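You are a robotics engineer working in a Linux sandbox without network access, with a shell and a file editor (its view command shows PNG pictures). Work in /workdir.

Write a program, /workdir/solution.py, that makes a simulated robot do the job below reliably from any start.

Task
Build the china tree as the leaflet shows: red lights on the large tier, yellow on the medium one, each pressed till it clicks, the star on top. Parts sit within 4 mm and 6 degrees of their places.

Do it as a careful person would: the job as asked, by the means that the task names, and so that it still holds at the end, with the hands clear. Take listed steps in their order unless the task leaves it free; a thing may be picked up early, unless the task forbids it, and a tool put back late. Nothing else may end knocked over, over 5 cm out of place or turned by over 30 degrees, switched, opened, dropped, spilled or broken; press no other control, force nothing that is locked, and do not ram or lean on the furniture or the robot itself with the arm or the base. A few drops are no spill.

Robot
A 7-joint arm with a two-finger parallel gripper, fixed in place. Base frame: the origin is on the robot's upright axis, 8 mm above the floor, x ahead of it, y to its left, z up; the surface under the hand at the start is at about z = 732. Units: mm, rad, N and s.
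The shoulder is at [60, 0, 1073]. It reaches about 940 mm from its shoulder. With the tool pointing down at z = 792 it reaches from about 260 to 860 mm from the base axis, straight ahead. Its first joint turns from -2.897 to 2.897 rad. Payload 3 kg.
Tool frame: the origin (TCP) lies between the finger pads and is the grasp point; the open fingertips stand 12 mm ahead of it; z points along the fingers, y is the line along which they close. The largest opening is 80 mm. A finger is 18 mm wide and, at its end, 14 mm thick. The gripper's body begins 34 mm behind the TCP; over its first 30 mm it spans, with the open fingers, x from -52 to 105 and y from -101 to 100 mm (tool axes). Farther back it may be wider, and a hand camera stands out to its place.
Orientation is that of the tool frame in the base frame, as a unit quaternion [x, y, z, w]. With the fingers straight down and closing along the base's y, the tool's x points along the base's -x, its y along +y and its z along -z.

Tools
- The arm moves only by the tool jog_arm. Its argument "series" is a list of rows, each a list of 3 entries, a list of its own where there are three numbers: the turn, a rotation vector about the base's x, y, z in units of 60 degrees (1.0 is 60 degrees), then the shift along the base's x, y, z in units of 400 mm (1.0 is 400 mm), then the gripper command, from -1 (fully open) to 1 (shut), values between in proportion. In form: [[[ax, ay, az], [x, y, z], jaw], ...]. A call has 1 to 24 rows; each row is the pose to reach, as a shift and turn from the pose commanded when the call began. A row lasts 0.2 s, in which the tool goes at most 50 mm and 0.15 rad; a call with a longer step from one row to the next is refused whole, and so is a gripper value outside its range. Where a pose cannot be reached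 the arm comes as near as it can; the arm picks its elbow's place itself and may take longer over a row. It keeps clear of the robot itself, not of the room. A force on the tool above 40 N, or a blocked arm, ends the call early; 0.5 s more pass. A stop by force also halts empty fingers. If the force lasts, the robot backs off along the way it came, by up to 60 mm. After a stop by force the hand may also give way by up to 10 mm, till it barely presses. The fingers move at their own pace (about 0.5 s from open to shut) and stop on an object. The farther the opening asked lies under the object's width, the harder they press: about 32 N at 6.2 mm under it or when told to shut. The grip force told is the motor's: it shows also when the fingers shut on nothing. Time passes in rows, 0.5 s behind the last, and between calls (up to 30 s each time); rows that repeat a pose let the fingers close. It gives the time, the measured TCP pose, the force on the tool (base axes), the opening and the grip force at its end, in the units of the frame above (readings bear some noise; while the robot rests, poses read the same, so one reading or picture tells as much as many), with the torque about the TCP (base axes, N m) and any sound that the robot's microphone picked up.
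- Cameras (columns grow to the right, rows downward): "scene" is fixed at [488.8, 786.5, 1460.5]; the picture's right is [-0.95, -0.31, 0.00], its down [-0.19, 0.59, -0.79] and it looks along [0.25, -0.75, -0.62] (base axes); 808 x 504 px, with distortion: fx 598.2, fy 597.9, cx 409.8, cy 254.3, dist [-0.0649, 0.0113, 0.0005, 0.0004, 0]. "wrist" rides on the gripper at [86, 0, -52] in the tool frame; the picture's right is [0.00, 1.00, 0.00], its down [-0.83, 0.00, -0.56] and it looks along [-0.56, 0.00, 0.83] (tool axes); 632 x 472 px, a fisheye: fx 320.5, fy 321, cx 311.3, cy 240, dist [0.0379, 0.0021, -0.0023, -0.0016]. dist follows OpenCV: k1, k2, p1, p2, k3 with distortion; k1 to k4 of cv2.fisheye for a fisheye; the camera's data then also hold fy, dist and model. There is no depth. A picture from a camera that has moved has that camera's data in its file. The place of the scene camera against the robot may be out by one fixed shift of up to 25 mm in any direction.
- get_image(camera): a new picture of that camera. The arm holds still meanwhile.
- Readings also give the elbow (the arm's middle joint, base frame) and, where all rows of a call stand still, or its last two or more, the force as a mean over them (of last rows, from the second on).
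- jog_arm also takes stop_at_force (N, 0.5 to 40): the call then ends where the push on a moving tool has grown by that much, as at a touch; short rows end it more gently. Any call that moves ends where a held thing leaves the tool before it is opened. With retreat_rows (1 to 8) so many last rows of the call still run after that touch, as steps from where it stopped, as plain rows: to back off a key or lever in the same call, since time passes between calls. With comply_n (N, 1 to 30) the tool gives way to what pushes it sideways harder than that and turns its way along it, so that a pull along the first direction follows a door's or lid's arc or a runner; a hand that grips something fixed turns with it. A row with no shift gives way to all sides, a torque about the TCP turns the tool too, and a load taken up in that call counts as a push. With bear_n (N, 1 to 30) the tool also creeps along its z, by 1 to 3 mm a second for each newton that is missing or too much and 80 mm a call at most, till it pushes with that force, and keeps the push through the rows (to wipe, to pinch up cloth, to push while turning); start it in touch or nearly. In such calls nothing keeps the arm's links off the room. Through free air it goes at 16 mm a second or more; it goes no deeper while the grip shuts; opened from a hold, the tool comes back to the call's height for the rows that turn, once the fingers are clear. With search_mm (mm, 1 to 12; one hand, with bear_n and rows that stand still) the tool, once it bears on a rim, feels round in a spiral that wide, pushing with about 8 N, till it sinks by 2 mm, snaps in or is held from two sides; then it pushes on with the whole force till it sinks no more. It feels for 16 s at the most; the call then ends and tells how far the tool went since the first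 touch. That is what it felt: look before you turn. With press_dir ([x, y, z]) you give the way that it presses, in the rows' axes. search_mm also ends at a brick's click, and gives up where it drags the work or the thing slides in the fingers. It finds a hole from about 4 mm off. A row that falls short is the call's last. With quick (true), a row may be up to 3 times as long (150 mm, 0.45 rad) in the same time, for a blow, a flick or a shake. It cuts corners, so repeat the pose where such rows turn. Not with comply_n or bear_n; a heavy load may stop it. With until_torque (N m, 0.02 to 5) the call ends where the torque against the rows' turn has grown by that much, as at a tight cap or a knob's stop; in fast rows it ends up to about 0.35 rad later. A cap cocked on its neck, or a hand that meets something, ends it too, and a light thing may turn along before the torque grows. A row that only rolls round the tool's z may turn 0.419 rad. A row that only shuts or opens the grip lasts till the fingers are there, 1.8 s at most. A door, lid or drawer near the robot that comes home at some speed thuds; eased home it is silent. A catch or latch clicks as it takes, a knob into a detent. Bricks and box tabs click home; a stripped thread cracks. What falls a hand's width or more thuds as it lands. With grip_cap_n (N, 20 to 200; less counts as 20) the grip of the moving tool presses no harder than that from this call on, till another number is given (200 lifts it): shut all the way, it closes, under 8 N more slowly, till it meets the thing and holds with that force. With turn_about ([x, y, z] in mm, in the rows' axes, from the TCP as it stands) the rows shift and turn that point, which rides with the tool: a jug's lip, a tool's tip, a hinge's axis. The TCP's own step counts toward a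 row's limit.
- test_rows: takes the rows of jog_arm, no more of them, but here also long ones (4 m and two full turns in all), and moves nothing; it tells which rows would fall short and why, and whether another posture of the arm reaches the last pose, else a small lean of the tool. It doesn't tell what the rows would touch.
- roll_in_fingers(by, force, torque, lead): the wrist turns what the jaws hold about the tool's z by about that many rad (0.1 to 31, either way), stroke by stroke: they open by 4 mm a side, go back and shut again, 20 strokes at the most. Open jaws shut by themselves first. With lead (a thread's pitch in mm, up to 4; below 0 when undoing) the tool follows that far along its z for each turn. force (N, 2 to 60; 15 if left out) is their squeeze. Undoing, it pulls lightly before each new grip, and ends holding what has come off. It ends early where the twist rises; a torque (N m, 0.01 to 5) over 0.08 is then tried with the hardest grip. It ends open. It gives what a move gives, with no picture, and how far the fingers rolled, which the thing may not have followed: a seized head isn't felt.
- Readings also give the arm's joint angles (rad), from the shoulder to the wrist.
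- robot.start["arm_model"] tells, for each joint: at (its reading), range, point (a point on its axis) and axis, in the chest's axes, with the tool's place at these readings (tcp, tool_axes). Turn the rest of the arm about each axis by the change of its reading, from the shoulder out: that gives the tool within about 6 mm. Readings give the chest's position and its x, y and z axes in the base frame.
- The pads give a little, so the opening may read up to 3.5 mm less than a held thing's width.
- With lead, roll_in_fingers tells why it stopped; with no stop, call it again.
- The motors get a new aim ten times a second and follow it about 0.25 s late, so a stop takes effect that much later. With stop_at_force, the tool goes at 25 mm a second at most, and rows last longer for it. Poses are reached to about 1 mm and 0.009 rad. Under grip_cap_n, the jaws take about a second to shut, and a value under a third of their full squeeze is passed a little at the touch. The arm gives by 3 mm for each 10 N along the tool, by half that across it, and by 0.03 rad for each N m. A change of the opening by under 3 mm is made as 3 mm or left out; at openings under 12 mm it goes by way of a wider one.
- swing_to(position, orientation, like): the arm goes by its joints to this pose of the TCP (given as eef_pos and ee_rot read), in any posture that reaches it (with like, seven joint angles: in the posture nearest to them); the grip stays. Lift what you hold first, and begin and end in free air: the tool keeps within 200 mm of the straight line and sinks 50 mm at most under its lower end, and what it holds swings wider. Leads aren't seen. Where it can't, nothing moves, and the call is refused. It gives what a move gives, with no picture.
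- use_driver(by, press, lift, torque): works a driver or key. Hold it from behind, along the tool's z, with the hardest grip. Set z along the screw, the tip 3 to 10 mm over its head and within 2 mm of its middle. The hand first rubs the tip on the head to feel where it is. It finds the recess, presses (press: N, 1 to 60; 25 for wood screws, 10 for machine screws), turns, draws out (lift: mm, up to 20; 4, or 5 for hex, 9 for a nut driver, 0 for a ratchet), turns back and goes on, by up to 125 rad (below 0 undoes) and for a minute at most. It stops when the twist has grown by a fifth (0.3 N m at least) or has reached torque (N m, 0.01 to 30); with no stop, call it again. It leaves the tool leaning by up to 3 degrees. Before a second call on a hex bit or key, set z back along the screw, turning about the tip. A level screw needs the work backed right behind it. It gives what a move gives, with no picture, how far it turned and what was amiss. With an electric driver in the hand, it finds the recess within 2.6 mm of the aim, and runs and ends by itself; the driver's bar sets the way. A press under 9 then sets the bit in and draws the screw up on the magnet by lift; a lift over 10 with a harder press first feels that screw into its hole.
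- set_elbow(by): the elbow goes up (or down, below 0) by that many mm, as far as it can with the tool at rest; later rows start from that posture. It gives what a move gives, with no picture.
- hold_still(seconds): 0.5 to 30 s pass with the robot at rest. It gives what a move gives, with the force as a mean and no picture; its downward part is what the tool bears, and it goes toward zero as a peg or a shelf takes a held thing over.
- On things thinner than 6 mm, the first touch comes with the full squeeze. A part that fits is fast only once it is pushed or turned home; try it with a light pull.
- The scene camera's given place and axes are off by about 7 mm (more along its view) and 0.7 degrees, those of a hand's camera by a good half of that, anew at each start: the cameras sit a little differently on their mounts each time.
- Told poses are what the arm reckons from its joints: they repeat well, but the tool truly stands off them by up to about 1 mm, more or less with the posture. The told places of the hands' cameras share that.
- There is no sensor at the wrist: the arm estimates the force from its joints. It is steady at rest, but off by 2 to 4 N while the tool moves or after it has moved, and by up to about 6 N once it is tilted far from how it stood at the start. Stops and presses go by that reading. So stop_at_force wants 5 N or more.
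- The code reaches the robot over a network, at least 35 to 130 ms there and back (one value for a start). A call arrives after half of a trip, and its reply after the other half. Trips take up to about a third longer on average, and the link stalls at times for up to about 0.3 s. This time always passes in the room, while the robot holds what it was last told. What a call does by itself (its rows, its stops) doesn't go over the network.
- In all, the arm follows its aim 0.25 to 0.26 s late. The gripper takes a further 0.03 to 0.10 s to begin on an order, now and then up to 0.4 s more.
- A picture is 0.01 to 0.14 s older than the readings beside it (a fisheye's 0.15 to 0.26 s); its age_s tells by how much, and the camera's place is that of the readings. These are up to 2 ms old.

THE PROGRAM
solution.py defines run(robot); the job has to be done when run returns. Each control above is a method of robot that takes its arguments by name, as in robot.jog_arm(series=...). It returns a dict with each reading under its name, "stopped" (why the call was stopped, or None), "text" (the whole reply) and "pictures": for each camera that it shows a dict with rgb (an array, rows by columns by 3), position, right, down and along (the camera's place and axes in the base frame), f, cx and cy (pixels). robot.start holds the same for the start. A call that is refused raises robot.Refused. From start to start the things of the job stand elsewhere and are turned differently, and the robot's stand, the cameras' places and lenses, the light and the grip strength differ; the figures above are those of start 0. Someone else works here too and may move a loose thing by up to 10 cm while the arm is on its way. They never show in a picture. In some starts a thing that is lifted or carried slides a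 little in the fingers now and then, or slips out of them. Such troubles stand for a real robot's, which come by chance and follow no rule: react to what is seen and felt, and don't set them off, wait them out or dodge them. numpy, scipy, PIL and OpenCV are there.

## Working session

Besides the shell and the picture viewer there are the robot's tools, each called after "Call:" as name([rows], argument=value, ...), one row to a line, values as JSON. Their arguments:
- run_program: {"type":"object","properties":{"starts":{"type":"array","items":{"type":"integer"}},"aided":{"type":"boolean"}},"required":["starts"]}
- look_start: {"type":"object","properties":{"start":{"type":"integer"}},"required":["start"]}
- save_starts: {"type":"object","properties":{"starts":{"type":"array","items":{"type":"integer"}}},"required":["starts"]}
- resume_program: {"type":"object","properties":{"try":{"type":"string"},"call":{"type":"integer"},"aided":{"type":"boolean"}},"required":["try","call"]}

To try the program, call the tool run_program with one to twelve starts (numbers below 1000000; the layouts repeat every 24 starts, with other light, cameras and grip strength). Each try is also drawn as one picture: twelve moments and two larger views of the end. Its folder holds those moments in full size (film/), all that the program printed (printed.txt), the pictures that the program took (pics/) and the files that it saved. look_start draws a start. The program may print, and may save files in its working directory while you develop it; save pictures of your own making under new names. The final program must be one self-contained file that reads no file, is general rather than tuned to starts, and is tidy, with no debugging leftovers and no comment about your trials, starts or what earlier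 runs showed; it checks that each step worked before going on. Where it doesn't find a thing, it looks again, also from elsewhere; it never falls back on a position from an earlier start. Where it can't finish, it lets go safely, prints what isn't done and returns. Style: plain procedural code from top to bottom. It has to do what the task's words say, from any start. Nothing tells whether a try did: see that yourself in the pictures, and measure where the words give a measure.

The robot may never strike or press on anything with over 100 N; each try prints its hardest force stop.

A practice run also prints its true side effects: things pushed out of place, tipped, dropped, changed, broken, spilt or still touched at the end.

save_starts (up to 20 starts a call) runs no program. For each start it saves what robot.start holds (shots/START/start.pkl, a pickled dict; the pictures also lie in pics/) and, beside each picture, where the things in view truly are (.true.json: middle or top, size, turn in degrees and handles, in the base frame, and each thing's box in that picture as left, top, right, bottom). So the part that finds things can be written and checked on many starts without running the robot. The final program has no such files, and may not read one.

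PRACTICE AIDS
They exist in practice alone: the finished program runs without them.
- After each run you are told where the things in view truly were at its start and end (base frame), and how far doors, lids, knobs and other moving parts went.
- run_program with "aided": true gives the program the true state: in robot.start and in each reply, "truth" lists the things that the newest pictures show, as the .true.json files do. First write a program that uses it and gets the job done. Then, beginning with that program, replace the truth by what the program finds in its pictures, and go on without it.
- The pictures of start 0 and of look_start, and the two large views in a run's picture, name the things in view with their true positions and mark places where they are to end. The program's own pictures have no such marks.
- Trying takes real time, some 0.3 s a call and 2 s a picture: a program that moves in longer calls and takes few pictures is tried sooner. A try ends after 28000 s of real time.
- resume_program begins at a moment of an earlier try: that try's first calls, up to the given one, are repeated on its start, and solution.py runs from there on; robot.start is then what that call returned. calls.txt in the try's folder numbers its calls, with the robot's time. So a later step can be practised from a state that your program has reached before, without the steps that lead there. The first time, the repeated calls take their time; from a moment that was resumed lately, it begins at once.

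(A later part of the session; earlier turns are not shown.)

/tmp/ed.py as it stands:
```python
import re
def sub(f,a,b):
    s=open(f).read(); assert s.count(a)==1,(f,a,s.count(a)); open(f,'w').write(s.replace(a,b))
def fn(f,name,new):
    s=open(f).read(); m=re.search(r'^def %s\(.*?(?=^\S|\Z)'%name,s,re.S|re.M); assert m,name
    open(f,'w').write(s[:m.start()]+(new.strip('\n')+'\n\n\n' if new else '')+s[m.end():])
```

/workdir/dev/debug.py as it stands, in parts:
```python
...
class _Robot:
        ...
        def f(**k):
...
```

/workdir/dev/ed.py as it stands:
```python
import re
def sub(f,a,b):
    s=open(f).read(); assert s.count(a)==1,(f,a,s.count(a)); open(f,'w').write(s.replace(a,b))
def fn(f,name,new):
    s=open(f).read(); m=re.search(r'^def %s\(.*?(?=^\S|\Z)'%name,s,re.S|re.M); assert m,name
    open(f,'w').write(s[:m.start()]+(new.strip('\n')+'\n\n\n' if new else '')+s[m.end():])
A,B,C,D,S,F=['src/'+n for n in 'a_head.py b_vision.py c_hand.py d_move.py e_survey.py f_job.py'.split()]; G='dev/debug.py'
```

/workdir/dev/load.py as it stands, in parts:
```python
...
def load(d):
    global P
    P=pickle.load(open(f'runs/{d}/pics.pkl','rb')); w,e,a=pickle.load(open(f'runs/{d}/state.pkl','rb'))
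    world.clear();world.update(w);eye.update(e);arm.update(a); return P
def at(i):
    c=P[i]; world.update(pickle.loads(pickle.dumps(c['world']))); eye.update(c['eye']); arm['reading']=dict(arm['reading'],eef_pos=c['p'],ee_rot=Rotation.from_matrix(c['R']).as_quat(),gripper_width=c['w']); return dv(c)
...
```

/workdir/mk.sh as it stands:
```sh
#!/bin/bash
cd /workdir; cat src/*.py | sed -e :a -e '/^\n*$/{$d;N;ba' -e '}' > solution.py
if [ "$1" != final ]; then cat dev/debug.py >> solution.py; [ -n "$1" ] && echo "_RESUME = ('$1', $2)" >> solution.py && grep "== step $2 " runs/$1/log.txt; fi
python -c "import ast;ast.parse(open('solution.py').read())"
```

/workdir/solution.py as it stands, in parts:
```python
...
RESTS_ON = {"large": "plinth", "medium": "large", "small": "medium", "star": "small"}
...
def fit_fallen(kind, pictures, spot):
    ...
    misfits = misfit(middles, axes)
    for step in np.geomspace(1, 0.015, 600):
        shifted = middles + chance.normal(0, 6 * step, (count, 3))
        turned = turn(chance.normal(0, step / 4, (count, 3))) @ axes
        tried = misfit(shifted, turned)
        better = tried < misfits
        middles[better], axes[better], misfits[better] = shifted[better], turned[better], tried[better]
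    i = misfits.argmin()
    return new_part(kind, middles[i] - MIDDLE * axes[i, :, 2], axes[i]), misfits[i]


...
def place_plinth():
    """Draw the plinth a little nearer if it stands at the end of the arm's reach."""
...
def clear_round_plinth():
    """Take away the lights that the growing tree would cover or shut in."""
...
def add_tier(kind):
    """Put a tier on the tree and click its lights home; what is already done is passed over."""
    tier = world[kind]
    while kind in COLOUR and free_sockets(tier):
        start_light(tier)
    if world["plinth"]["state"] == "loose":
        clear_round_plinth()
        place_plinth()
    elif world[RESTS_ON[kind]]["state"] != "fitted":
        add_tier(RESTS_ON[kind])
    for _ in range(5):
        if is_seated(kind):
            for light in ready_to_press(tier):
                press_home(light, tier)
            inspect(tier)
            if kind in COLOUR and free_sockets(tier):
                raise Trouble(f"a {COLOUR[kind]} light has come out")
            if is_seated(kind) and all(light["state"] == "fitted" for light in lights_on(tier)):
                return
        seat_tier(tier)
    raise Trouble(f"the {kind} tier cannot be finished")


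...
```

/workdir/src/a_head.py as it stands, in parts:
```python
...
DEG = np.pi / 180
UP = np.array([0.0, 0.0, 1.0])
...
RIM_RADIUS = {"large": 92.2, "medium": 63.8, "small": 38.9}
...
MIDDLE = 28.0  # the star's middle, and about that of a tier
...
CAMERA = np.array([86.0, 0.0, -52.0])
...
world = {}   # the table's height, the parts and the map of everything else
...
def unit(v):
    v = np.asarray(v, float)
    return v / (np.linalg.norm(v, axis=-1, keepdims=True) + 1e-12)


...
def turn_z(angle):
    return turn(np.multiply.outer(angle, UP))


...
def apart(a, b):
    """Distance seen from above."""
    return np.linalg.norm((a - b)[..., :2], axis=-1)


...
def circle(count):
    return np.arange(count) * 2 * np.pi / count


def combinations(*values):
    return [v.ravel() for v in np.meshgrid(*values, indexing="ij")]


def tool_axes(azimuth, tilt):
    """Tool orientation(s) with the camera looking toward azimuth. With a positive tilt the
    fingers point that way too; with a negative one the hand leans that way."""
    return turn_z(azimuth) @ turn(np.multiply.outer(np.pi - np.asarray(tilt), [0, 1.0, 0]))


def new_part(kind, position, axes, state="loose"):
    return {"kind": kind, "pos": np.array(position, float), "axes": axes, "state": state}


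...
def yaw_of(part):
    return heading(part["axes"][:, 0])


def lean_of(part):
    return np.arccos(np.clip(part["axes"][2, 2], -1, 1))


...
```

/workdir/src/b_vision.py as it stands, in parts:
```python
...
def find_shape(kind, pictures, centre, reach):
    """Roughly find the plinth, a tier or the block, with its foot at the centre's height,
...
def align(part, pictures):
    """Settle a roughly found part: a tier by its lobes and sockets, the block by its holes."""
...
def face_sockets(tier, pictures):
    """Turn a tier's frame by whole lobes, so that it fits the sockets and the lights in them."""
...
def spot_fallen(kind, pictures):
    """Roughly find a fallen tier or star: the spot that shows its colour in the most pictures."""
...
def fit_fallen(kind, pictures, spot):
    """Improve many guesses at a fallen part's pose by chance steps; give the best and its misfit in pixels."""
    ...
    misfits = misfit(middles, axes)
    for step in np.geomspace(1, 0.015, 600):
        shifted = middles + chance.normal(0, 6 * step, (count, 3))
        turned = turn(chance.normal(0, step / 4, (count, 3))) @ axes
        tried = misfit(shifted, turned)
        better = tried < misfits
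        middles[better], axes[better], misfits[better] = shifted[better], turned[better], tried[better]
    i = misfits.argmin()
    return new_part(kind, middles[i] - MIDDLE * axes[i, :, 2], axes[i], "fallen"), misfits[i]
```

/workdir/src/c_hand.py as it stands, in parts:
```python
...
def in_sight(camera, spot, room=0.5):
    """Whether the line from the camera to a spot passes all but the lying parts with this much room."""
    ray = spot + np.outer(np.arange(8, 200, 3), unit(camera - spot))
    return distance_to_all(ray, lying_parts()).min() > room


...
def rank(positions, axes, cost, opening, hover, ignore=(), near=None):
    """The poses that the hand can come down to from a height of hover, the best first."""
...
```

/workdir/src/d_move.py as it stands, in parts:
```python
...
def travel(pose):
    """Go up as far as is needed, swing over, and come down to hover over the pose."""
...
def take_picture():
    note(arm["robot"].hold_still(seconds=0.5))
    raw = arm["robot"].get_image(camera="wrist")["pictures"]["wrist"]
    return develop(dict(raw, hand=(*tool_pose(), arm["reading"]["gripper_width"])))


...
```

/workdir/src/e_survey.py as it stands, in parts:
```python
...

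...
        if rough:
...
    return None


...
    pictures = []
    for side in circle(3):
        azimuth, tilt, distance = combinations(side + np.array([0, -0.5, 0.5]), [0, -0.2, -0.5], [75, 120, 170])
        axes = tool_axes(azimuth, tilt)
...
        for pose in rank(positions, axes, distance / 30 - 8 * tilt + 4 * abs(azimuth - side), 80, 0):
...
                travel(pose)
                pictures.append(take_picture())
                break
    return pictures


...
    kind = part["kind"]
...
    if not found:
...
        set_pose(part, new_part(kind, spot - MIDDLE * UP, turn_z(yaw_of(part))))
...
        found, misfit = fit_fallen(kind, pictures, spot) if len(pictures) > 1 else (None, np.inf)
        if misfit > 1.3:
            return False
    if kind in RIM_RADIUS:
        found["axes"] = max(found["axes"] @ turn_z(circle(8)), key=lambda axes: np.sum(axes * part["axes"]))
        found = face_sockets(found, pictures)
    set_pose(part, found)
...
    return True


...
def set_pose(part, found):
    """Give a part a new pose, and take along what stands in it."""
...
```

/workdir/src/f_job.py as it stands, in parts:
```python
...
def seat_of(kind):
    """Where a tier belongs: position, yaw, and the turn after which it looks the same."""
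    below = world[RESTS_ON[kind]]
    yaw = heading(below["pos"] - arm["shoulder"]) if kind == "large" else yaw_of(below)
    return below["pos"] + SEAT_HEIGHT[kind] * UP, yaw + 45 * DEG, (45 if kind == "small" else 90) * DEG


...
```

View /workdir/v/s.png

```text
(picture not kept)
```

```bash
cd /workdir && grep -c set_upright src/f_job.py; grep -h -e fit_fallen -e 'cannot be taken' -e 'grasp medium.*False' runs/047_start29/log.txt runs/047_start41/log.txt | sed 's/  */ /g' | cut -c1-170
python - <<'E'
exec(open('dev/ed.py').read())
fn(S,'find_fallen','''
def find_upright(tier, overviews):
    """Find a fallen tier that has landed upright, on its seat or on the table."""
    for centre, reach, state in ((seat_of(tier["kind"])[0], 0, "fitted"), (world["centre"], 650, "loose")):
        rough = find_shape(tier["kind"], overviews, centre, reach)
        if rough:
            views = sorted(overviews, key=lambda picture: apart(picture["position"], rough["pos"]))[:3]
            found, _, quality = fit(align(rough, views), views, (3, 3, 3, 1, 1, 3))
            in_place = apart(found["pos"], centre) < reach + 5 and abs(found["pos"][2] - centre[2]) < 4
            if quality > 0.7 and in_place and lean_of(found) < 2.5 * DEG:
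                return new_part(tier["kind"], [*found["pos"][:2], centre[2]], turn_z(yaw_of(found)), state)
    return None


def look_round(spot, radius):
    """Pictures from up to three sides of a thing of this radius."""
    pictures = []
    for side in circle(3):
        azimuth, tilt, distance = combinations(side + np.array([0, -0.5, 0.5]), [0, -0.2, -0.5], [75, 120, 170])
        axes = tool_axes(azimuth, tilt)
        positions = spot - (distance + radius)[:, None] * axes[:, :, 2]
        for pose in rank(positions, axes, distance / 30 - 8 * tilt + 4 * abs(azimuth - side), 80, 0):
            if in_sight(pose["pos"] + pose["axes"] @ CAMERA, spot + radius * UP, 5):
                travel(pose)
                pictures.append(take_picture())
                break
    return pictures


def find_fallen(part, pictures):
    """Find a fallen tier or star and see how it rests; tell whether that worked."""
    kind = part["kind"]
    found = find_upright(part, pictures) if kind in RIM_RADIUS else None
    if not found:
        spot = spot_fallen(kind, pictures)
        set_pose(part, new_part(kind, spot - MIDDLE * UP, turn_z(yaw_of(part))))
        pictures = look_round(spot, RIM_RADIUS.get(kind, 0))
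        found, misfit = fit_fallen(kind, pictures, spot) if len(pictures) > 1 else (None, np.inf)
        if misfit > 1.3:
            return False
    if kind in RIM_RADIUS:
        found["axes"] = max(found["axes"] @ turn_z(circle(8)), key=lambda axes: np.sum(axes * part["axes"]))
        found = face_sockets(found, pictures)
    set_pose(part, found)
    part["state"] = found["state"]
    return True
''')
sub(B,'axes[i]), misfits[i]','axes[i], "fallen"), misfits[i]')
E
cat > /tmp/t.py <<'E'
exec(open('dev/load.py').read())
import re
_fit=fit
def fit(*a,**k):
    r=_fit(*a,**k); print('   ',r[0]['pos'],round(lean_of(r[0])/DEG,1),round(r[2],2)); return r
for r in ['047_start40','047_start29','047_start41','040_start8','043_start8']:
    load(r); pics=[]; n=0
    for l in open(f'runs/{r}/log.txt'):
        if re.match(r' *\d+ +survey',l): pics=[]
        m=re.search(r' pic (\d+)',l)
        if m: pics.append(int(m[1]))
        m=re.search(r'find_fallen (large|medium|small)',l)
        if m and n<(1 if r[-2:] in('40',) or r[:3]=='043' else 3):
            n+=1; ps=[at(i) for i in pics[:6]]; f=find_upright(world[m[1]],ps)
            T=[t for i in pics[:6] for t in P[i]['truth'] if m[1] in t['name']][0]
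            print(r,m[1],world['table'],f and (f['pos'],f['state']),T['centre'],T['tilt'])
E
python /tmp/t.py
```

```text
2
 434 fit_fallen medium <3> [660.9 411.1 743.1] -> medium@[654.5 420.6 737.4]/-46.6/0.2 0.33 true[ 0.4 -0.7 0.6] y-46.0 t0
 441 grasp medium@[654.7 420.1 737.3]/43.2/0.1 [654.7 420.1 806.3] 59 39 -> False 
 441 !! bring_to_hand medium@[654.5 420.6 738.1]/43.4/0.0 Trouble('the medium part cannot be taken')
 497 fit_fallen medium <3> [620.9 441.1 753.1] -> medium@[620.4 446.5 737.4]/5.9/0.2 0.28 true[ 0.7 -0.6 0.6] y-39.0 t0
 254 fit_fallen large <3> [353.8 447.9 739.6] -> large@[327.4 450.5 733.9]/104.5/0.3 0.33 true[0.8 0.5 1.1] y-166.0 t0
 300 fit_fallen large <3> [353.8 447.9 739.6] -> large@[327.3 449.2 734.1]/59.7/0.2 0.38 true[ 0.8 -0.2 0.9] y-166.0 t0
    [587.03 120.27 764.53] 1.2 0.96
047_start40 large 732.3000000000001 (array([587.03, 120.27, 766.3 ]), 'fitted') [586.0, 121.0, 805.0] 0
    [653.66 420.76 738.76] 1.3 0.71
047_start29 medium 738.1 (array([653.66, 420.76, 738.1 ]), 'loose') [655.0, 420.0, 775.0] 0
    [619.91 447.58 737.8 ] 1.3 0.72
047_start29 medium 738.1 (array([619.91, 447.58, 738.1 ]), 'loose') [621.0, 446.0, 775.0] 0
    [327.08 451.21 733.97] 0.3 0.88
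047_start41 large 734.6 (array([327.08, 451.21, 734.6 ]), 'loose') [328.0, 451.0, 774.0] 0
    [326.81 449.85 733.77] 0.1 0.89
047_start41 large 734.6 (array([326.81, 449.85, 734.6 ]), 'loose') [328.0, 449.0, 774.0] 0
    [460.62 638.92 882.82] 0.4 0.98
040_start8 small 736.9000000000001 (array([460.62, 638.92, 882.12]), 'fitted') [460.0, 639.0, 925.0] 0
040_start8 small 736.9000000000001 None [435.0, 587.0, 912.0] 54
040_start8 small 736.9000000000001 None [435.0, 587.0, 912.0] 54
043_start8 small 736.9000000000001 None [213.0, 673.0, 763.0] 114
```

```bash
cd /workdir && ./lg 047_start29 436 441 | cut -c1-150; python - <<'E'
exec(open('dev/ed.py').read())
sub(S,'if quality > 0.7 and in_place','if quality > 0.55 and in_place')
sub(S,'''    part["state"] = found["state"]
''','''    part["state"] = found["state"]
    if part["state"] == "fitted":
        world[RESTS_ON[kind]]["state"] = "fitted"
''')
sub(F,'''    if world["plinth"]["state"] == "loose":
        clear_round_plinth()
        place_plinth()
    elif world[RESTS_ON[kind]]["state"] != "fitted":
''','''    if world["plinth"]["state"] == tier["state"] == "loose":
        clear_round_plinth()
        place_plinth()
    if kind != "large" and world[RESTS_ON[kind]]["state"] != "fitted":
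''')
E
./mk.sh; echo "_LEAN=[180,150,-150,0,180,0,140,-90]" >> solution.py
```

```text
 437 measure medium@[654.7 420.1 737.3]/43.2/0.1 -> 0.64 q0.83 true[ 0.3 -0.2 0.7] y-46.0 t0
 438 ~~ moved jog_arm medium [655.0, 420.0, 775.0] [-43. 34. 0.] -4.0 0 tcp [654.5, 420.5, 841.6] 58.7
 440 feel_down 806.32 0 -> 17.98 
 441 grasp medium@[654.7 420.1 737.3]/43.2/0.1 [654.7 420.1 806.3] 59 39 -> False 
 441 !! bring_to_hand medium@[654.5 420.6 738.1]/43.4/0.0 Trouble('the medium part cannot be taken')
 441 survey 
```

Call:
run_program(starts=[25,31,34], aided=true)

```text
start 25: the program ran to its end; ended at 1104 s after 726 calls; force stops 1, the hardest at 40 N; side effects: none; picture: runs/048_start25/film.png
truly, at the start (base frame, mm): china tree plinth middle [331.0, 741.0, 783.0], turned -33.0 degrees; large tree tier middle [106.0, 904.0, 778.0], turned -88.0 degrees; medium tree tier middle [518.0, 652.0, 776.0], turned -36.0 degrees; small tree tier middle [619.0, 394.0, 781.0], turned 84.0 degrees; tree star middle [456.0, 431.0, 780.0], turned -44.0 degrees; red tree light middle [174.0, 562.0, 745.0], turned -167.0 degrees; red tree light middle [262.0, 552.0, 745.0], turned 135.0 degrees; red tree light middle [280.0, 405.0, 745.0], turned 78.0 degrees; red tree light middle [328.0, 442.0, 745.0], turned 48.0 degrees; yellow tree light middle [209.0, 450.0, 745.0], turned -24.0 degrees; yellow tree light middle [185.0, 712.0, 745.0], turned 61.0 degrees; yellow tree light middle [592.0, 558.0, 745.0], turned -126.0 degrees; yellow tree light middle [458.0, 353.0, 745.0], turned 42.0 degrees; drilled teak block middle [397.0, 489.0, 749.0], turned -44.0 degrees
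truly, at the end (base frame, mm): china tree plinth middle [316.0, 702.0, 783.0], turned -33.0 degrees; large tree tier middle [317.0, 702.0, 812.0], turned -110.0 degrees; medium tree tier middle [317.0, 703.0, 868.0], turned -20.0 degrees; small tree tier middle [317.0, 703.0, 927.0], turned 115.0 degrees; tree star middle [317.0, 703.0, 990.0], turned -20.0 degrees; red tree light middle [236.0, 664.0, 806.0], turned -109.0 degrees; red tree light middle [355.0, 622.0, 806.0], turned -106.0 degrees; red tree light middle [397.0, 740.0, 807.0], turned 62.0 degrees; red tree light middle [279.0, 783.0, 806.0], turned 70.0 degrees; yellow tree light middle [376.0, 683.0, 865.0], turned 171.0 degrees; yellow tree light middle [259.0, 725.0, 865.0], turned 76.0 degrees; yellow tree light middle [296.0, 645.0, 865.0], turned -34.0 degrees; yellow tree light middle [338.0, 762.0, 865.0], turned 87.0 degrees
the large tier with the red lights: the red part slipped out of the fingers
the medium tier with the yellow lights: the yellow part slipped out of the fingers
the medium tier with the yellow lights: a yellow light is not where it was
the medium tier with the yellow lights: the yellow part slipped out of the fingers
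The tree is built.

start 31: the program ran to its end; ended at 849 s after 578 calls; force stops 1, the hardest at 40 N; side effects: none; picture: runs/048_start31/film.png
truly, at the start (base frame, mm): china tree plinth middle [607.0, 207.0, 786.0], turned -85.0 degrees; large tree tier middle [614.0, 443.0, 781.0], turned -79.0 degrees; medium tree tier middle [838.0, 125.0, 779.0], turned -114.0 degrees; small tree tier middle [799.0, -102.0, 784.0], turned 130.0 degrees; tree star middle [579.0, -96.0, 783.0], turned -86.0 degrees; red tree light middle [423.0, 35.0, 748.0], turned 76.0 degrees; red tree light middle [407.0, -38.0, 748.0], turned 11.0 degrees; red tree light middle [707.0, -205.0, 748.0], turned -57.0 degrees; red tree light middle [433.0, -96.0, 748.0], turned 101.0 degrees; yellow tree light middle [488.0, -50.0, 748.0], turned 39.0 degrees; yellow tree light middle [499.0, 164.0, 748.0], turned 108.0 degrees; yellow tree light middle [489.0, 15.0, 748.0], turned 69.0 degrees; yellow tree light middle [703.0, 55.0, 748.0], turned -73.0 degrees; drilled teak block middle [573.0, -14.0, 752.0], turned -86.0 degrees
truly, at the end (base frame, mm): china tree plinth middle [607.0, 207.0, 786.0], turned -85.0 degrees; large tree tier middle [606.0, 207.0, 815.0], turned -69.0 degrees; medium tree tier middle [605.0, 208.0, 871.0], turned -159.0 degrees; small tree tier middle [605.0, 207.0, 930.0], turned 156.0 degrees; tree star middle [605.0, 207.0, 993.0], turned -69.0 degrees; red tree light middle [642.0, 288.0, 809.0], turned 97.0 degrees; red tree light middle [570.0, 126.0, 810.0], turned -84.0 degrees; red tree light middle [687.0, 171.0, 809.0], turned -68.0 degrees; red tree light middle [525.0, 243.0, 809.0], turned 126.0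 degrees; yellow tree light middle [627.0, 150.0, 867.0], turned 0.0 degrees; yellow tree light middle [547.0, 186.0, 868.0], turned -99.0 degrees; yellow tree light middle [663.0, 230.0, 868.0], turned 68.0 degrees; yellow tree light middle [583.0, 266.0, 867.0], turned 73.0 degrees
The tree is built.

start 34: the program ran to its end; ended at 940 s after 629 calls; force stops 2, the hardest at 42 N; side effects: none; picture: runs/048_start34/film.png
truly, at the start (base frame, mm): china tree plinth middle [358.0, 638.0, 790.0], turned -42.0 degrees; large tree tier middle [136.0, 798.0, 786.0], turned 137.0 degrees; medium tree tier middle [541.0, 577.0, 784.0], turned -41.0 degrees; small tree tier middle [527.0, 253.0, 789.0], turned 42.0 degrees; tree star middle [495.0, 371.0, 787.0], turned -43.0 degrees; red tree light middle [678.0, 492.0, 753.0], turned 45.0 degrees; red tree light middle [243.0, 682.0, 753.0], turned 176.0 degrees; red tree light middle [707.0, 421.0, 753.0], turned -112.0 degrees; red tree light middle [190.0, 577.0, 753.0], turned 12.0 degrees; yellow tree light middle [608.0, 400.0, 753.0], turned -144.0 degrees; yellow tree light middle [410.0, 750.0, 753.0], turned 136.0 degrees; yellow tree light middle [268.0, 501.0, 753.0], turned 119.0 degrees; yellow tree light middle [245.0, 405.0, 753.0], turned 94.0 degrees
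truly, at the end (base frame, mm): china tree plinth middle [358.0, 638.0, 790.0], turned -42.0 degrees; large tree tier middle [358.0, 638.0, 820.0], turned 153.0 degrees; medium tree tier middle [357.0, 637.0, 876.0], turned -27.0 degrees; small tree tier middle [357.0, 637.0, 935.0], turned 64.0 degrees; tree star middle [357.0, 637.0, 997.0], turned -27.0 degrees; red tree light middle [443.0, 665.0, 814.0], turned -3.0 degrees; red tree light middle [331.0, 722.0, 814.0], turned 62.0 degrees; red tree light middle [386.0, 553.0, 814.0], turned 2.0 degrees; red tree light middle [274.0, 610.0, 814.0], turned 177.0 degrees; yellow tree light middle [413.0, 609.0, 872.0], turned 21.0 degrees; yellow tree light middle [329.0, 582.0, 872.0], turned -43.0 degrees; yellow tree light middle [385.0, 693.0, 872.0], turned 17.0 degrees; yellow tree light middle [302.0, 665.0, 872.0], turned 121.0 degrees; drilled teak block middle [435.0, 427.0, 757.0], turned -43.0 degrees
the large tier with the red lights: a red light does not click
The tree is built.
```

```bash
cd /workdir && cat > dev/presses.py <<'E'
exec(open('dev/load.py').read())
import re,os
for d in sorted(glob.glob(f'runs/{sys.argv[1]}_*')):
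    r=os.path.basename(d); load(r); L=open(d+'/log.txt').read().split('\n')
    for i,l in enumerate(L):
        m=re.match(r' *(\d+) +press_home (\w+)@\[(.*?)\]',l)
        if not m: continue
        blk=[]
        for k in L[i+1:]:
            if not re.match(r' *\d+  ',k): break
            blk.append(k)
        txt='\n'.join(blk); pics=re.findall(r' pic (\d+)',txt); o=re.findall(r'tip_offset.*-> \[(.*?)\]',txt)
        if not pics or not o: continue
        pos=np.array(m[3].split(),float); T=P[int(pics[-1])]['truth']
        t=min((t for t in T if m[2] in t['name']),key=lambda t:np.linalg.norm(t['centre']-pos))
        tier=[x for x in T if {'red':'large','yellow':'medium'}[m[2]] in x['name']][0]
        out=unit((pos-tier['centre'])*[1,1,0]); o=np.array(o[0].split(),float)
        st=[' '.join(re.findall(r'snap|(?:lar|med|red|yel)\d+/\d+',k)) for k in blk if '* ' in k]
        if t['tilt']>=4 or abs(o@out)>2 or len(st)>2: print(r[9:],m[1],m[2][0],'tilt',t['tilt'],'h',t['centre'][2]-tier['centre'][2]+(6 if m[2]=='red' else 4),'rad',round(o@out,1),'tan',round(o@np.cross(UP,out),1),len(st),'|'.join(st[:2]))
E
python dev/presses.py 048
```

```text
25 275 r tilt 5 h 5.0 rad -2.9 tan -0.3 2 lar812/0 red811/3|snap lar813/1 red805/3
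25 335 r tilt 2 h 5.0 rad -2.7 tan -1.0 2 lar812/0 red811/2|snap lar813/1 red805/2
25 629 y tilt 10 h 6.0 rad -5.7 tan -0.4 2 med868/0 yel870/4 yel869/7 yel865/1|snap med869/0 yel864/2 yel870/7 yel865/1
25 643 y tilt 7 h 5.0 rad 3.3 tan 1.2 2 med868/0 yel870/9 yel865/2 yel870/3|snap med869/1 yel870/8 yel865/2 yel864/3
25 658 y tilt 9 h 6.0 rad -3.8 tan 4.5 6 med868/0 yel870/8 yel865/2 yel865/1|med869/2 yel867/8 yel866/3 yel866/2
31 233 r tilt 10 h 6.0 rad -4.6 tan -4.3 4 lar815/0 red815/6|lar818/4 red811/8
31 249 r tilt 4 h 6.0 rad -2.1 tan -1.5 2 lar815/0 red814/2|snap lar816/1 red808/2
31 266 r tilt 5 h 6.0 rad -2.0 tan 0.7 2 lar815/0 red815/5|snap lar816/1 red809/4
31 279 r tilt 9 h 6.0 rad 4.7 tan -0.7 2 lar815/0 red815/2|snap lar816/1 red809/2
31 483 y tilt 5 h 6.0 rad 0.5 tan -2.9 2 med871/0 yel872/4 yel873/5 yel873/11|snap med871/0 yel872/3 yel868/6 yel873/11
31 493 y tilt 11 h 6.0 rad -5.9 tan 0.1 2 med871/0 yel872/4 yel868/2 yel873/5|snap med871/0 yel872/4 yel868/2 yel867/2
31 508 y tilt 4 h 5.0 rad 1.2 tan 1.7 2 med871/0 yel872/3 yel872/4 yel867/1|snap med872/1 yel873/2 yel867/4 yel868/1
34 262 r tilt 10 h 6.0 rad -5.4 tan -0.1 10 lar819/0 red820/3|lar824/5 red815/10
34 310 r tilt 8 h 5.0 rad 3.3 tan 3.6 2 lar819/0 red819/4|snap lar821/1 red813/4
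34 324 r tilt 10 h 6.0 rad -4.6 tan -4.3 8 lar819/0 red819/9|lar824/5 red815/11
34 347 r tilt 10 h 5.0 rad 5.2 tan 1.4 2 lar819/0 red819/5|snap lar821/1 red813/5
34 530 y tilt 4 h 4.0 rad -2.2 tan 1.1 2 med876/0 yel877/7 yel876/3 yel877/8|snap med876/0 yel877/7 yel872/3 yel877/8
34 544 y tilt 8 h 5.0 rad -4.7 tan 1.6 2 med875/0 yel877/5 yel872/2 yel877/4|snap med876/0 yel877/5 yel872/2 yel872/2
34 559 y tilt 5 h 5.0 rad 1.6 tan 1.3 2 med875/0 yel877/6 yel877/4 yel872/2|snap med876/1 yel878/7 yel872/6 yel872/3
34 570 y tilt 6 h 5.0 rad 0.0 tan -4.5 2 med876/0 yel877/6 yel872/2 yel872/1|snap med876/1 yel872/6 yel872/2 yel872/1
```

```bash
cd /workdir && ./lg 048_start34 250 346 '~~' | grep -v find_lo | cut -c1-140; grep -A0 'travel' runs/048_start34/log.txt | awk '$1>=262 && $1<=266'
```

```text
 252 measure large@[357.5 637.9 780. ]/110.0/0.2 -> 0.51 q0.88 true[0.6 0.3 1. ] y155.0 t0
 252 is_seated large -> True 
 252 press_home red@[326.9 721.6 804.2]/17.2/0.2 large@[357.5 637.9 780. ]/110.0/0.2
 255 measure large@[357.8 638.1 780.1]/110.0/0.1 -> 0.44 q0.85 true[ 0.3 -0.1 0.9] y155.0 t0
 256 tip_offset red@[327.3 721.9 804.1]/17.2/0.1 -> [ 1.5 -1.5 0. ] 
 258 feel_down 851.23 4 -> 0.27 
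 259 * None [336.3, 696.5, 851.3] [1.5, 0.4, 12.5] 38.9 lar819/0 red818/2
 260 * snap [335.9, 698.9, 846.8] [-0.7, -2.5, 17.8] 39.8 lar820/0 red813/1
 262 press_home red@[273.9 607.5 804. ]/17.7/0.1 large@[357.8 638.1 780.1]/110.0/0.1
 268 measure large@[357.6 638.3 779.7]/110.0/0.0 -> 0.32 q0.85 true[0.4 0.6 1.3] y155.0 t0
 269 tip_offset red@[273.8 607.7 803.7]/17.8/0.0 -> [5. 2. 0.] 
 275 feel_down 850.80 4 -> 0.70 
 276 * None [298.7, 616.7, 850.9] [-0.8, -3.1, 15.9] 38.6 lar819/0 red820/3
 277 * None [294.7, 616.1, 848.0] [-1.2, -2.0, 20.0] 38.1 lar824/5 red815/10
 278 * None [300.1, 616.8, 850.9] [2.1, 1.6, 12.7] 39.2 lar820/0 red819/9
 279 * None [294.0, 615.1, 848.0] [-5.5, -6.2, 26.9] 37.5 lar825/6 red815/14
 280 * None [300.2, 616.7, 850.8] [2.2, -0.1, 18.0] 39.2 lar820/0 red820/11
 281 * None [293.1, 615.0, 847.6] [-7.1, -7.8, 32.0] 37.0 lar825/7 red814/11
 282 * None [300.2, 616.7, 850.5] [3.7, 0.5, 22.6] 39.2 lar820/0 red819/10
 283 * None [292.5, 614.7, 847.5] [-7.6, -9.9, 36.4] 36.7 lar826/7 red813/10
 284 * None [300.4, 617.1, 850.3] [-0.9, -0.5, 26.4] 38.6 lar820/0 red819/9
 285 * None stopped in row 16: the force o [295.4, 616.9, 849.6] [1.0, 0.0, 5.3] 38.6 lar823/4 red816/6
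 287 !! press_home red@[273.9 607.5 804. ]/17.7/0.1 large@[357.8 638.1 780.1]/110.0/0.1 Trouble('a red light does not click')
 287 survey 
 307 inspect large@[357.6 638.3 779.7]/110.0/0.0
 310 measure large@[358.8 637.7 779.8]/108.4/0.3 -> 2.66 q0.89 true[0. 0.1 1.2] y153.0 t0
 310 is_seated large -> True 
 310 press_home red@[274.2 609.6 804.2]/0.0/0.0 large@[358.8 637.7 779.8]/108.4/0.3
 313 measure large@[359.1 637.9 779.7]/108.4/0.1 -> 0.34 q0.86 true[-0.1 0. 1.3] y153.0 t0
 314 tip_offset red@[274.4 609.7 803.8]/0.0/0.2 -> [-2. -4.5 0. ] 
 320 feel_down 850.84 4 -> 0.56 
 321 * None [299.5, 618.3, 850.9] [-0.2, 0.1, 14.4] 39.5 lar819/0 red819/4
 322 * snap [296.6, 617.8, 846.6] [-0.9, -1.3, 18.8] 39.2 lar821/1 red813/4
 324 press_home red@[387.4 553.2 803.9]/0.0/0.2 large@[359.1 637.9 779.7]/108.4/0.1
 330 measure large@[359.3 637.9 779.9]/108.5/0.2 -> 0.28 q0.86 true[-0.3 0.2 1.1] y153.0 t0
 331 tip_offset red@[387.6 553.2 803.7]/0.1/0.5 -> [-5.5 3. 0. ] 
 337 feel_down 851.01 4 -> 0.49 
 338 * None [380.1, 578.4, 850.7] [1.1, -0.2, 14.6] 39.5 lar819/0 red819/9
 339 * None [380.9, 574.3, 848.1] [0.3, -6.7, 22.4] 38.6 lar824/5 red815/11
 340 * None [379.2, 579.6, 850.4] [0.7, 1.8, 14.6] 39.8 lar820/0 red819/8
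 341 * None [380.7, 573.8, 847.9] [0.3, -7.1, 25.7] 38.4 lar824/6 red814/9
 342 * None [379.4, 579.7, 850.5] [2.0, 2.1, 18.2] 40.0 lar820/0 red818/7
 343 * None [381.1, 574.2, 847.3] [-1.3, -8.0, 35.0] 38.4 lar824/6 red813/7
 344 * None [379.5, 580.3, 850.4] [1.4, 0.3, 22.7] 39.8 lar820/0 red816/2
 345 * snap [381.2, 575.4, 845.8] [-1.3, -5.1, 33.2] 39.8 lar823/3 red811/2
 266  travel pose[299.2 616.8 851.5] q[ 1.2  0.6  0.   1.7  0.   0.9 -0.7] c0.5 -> None 
```

```bash
cd /workdir && ./mk.sh && rm -rf /tmp/src_048 && cp -r src /tmp/src_048 && du -sh runs && df -h /workdir | tail -1
```

```text
8.4G	runs
/dev/vda        252G   11G   72G  13% /
```

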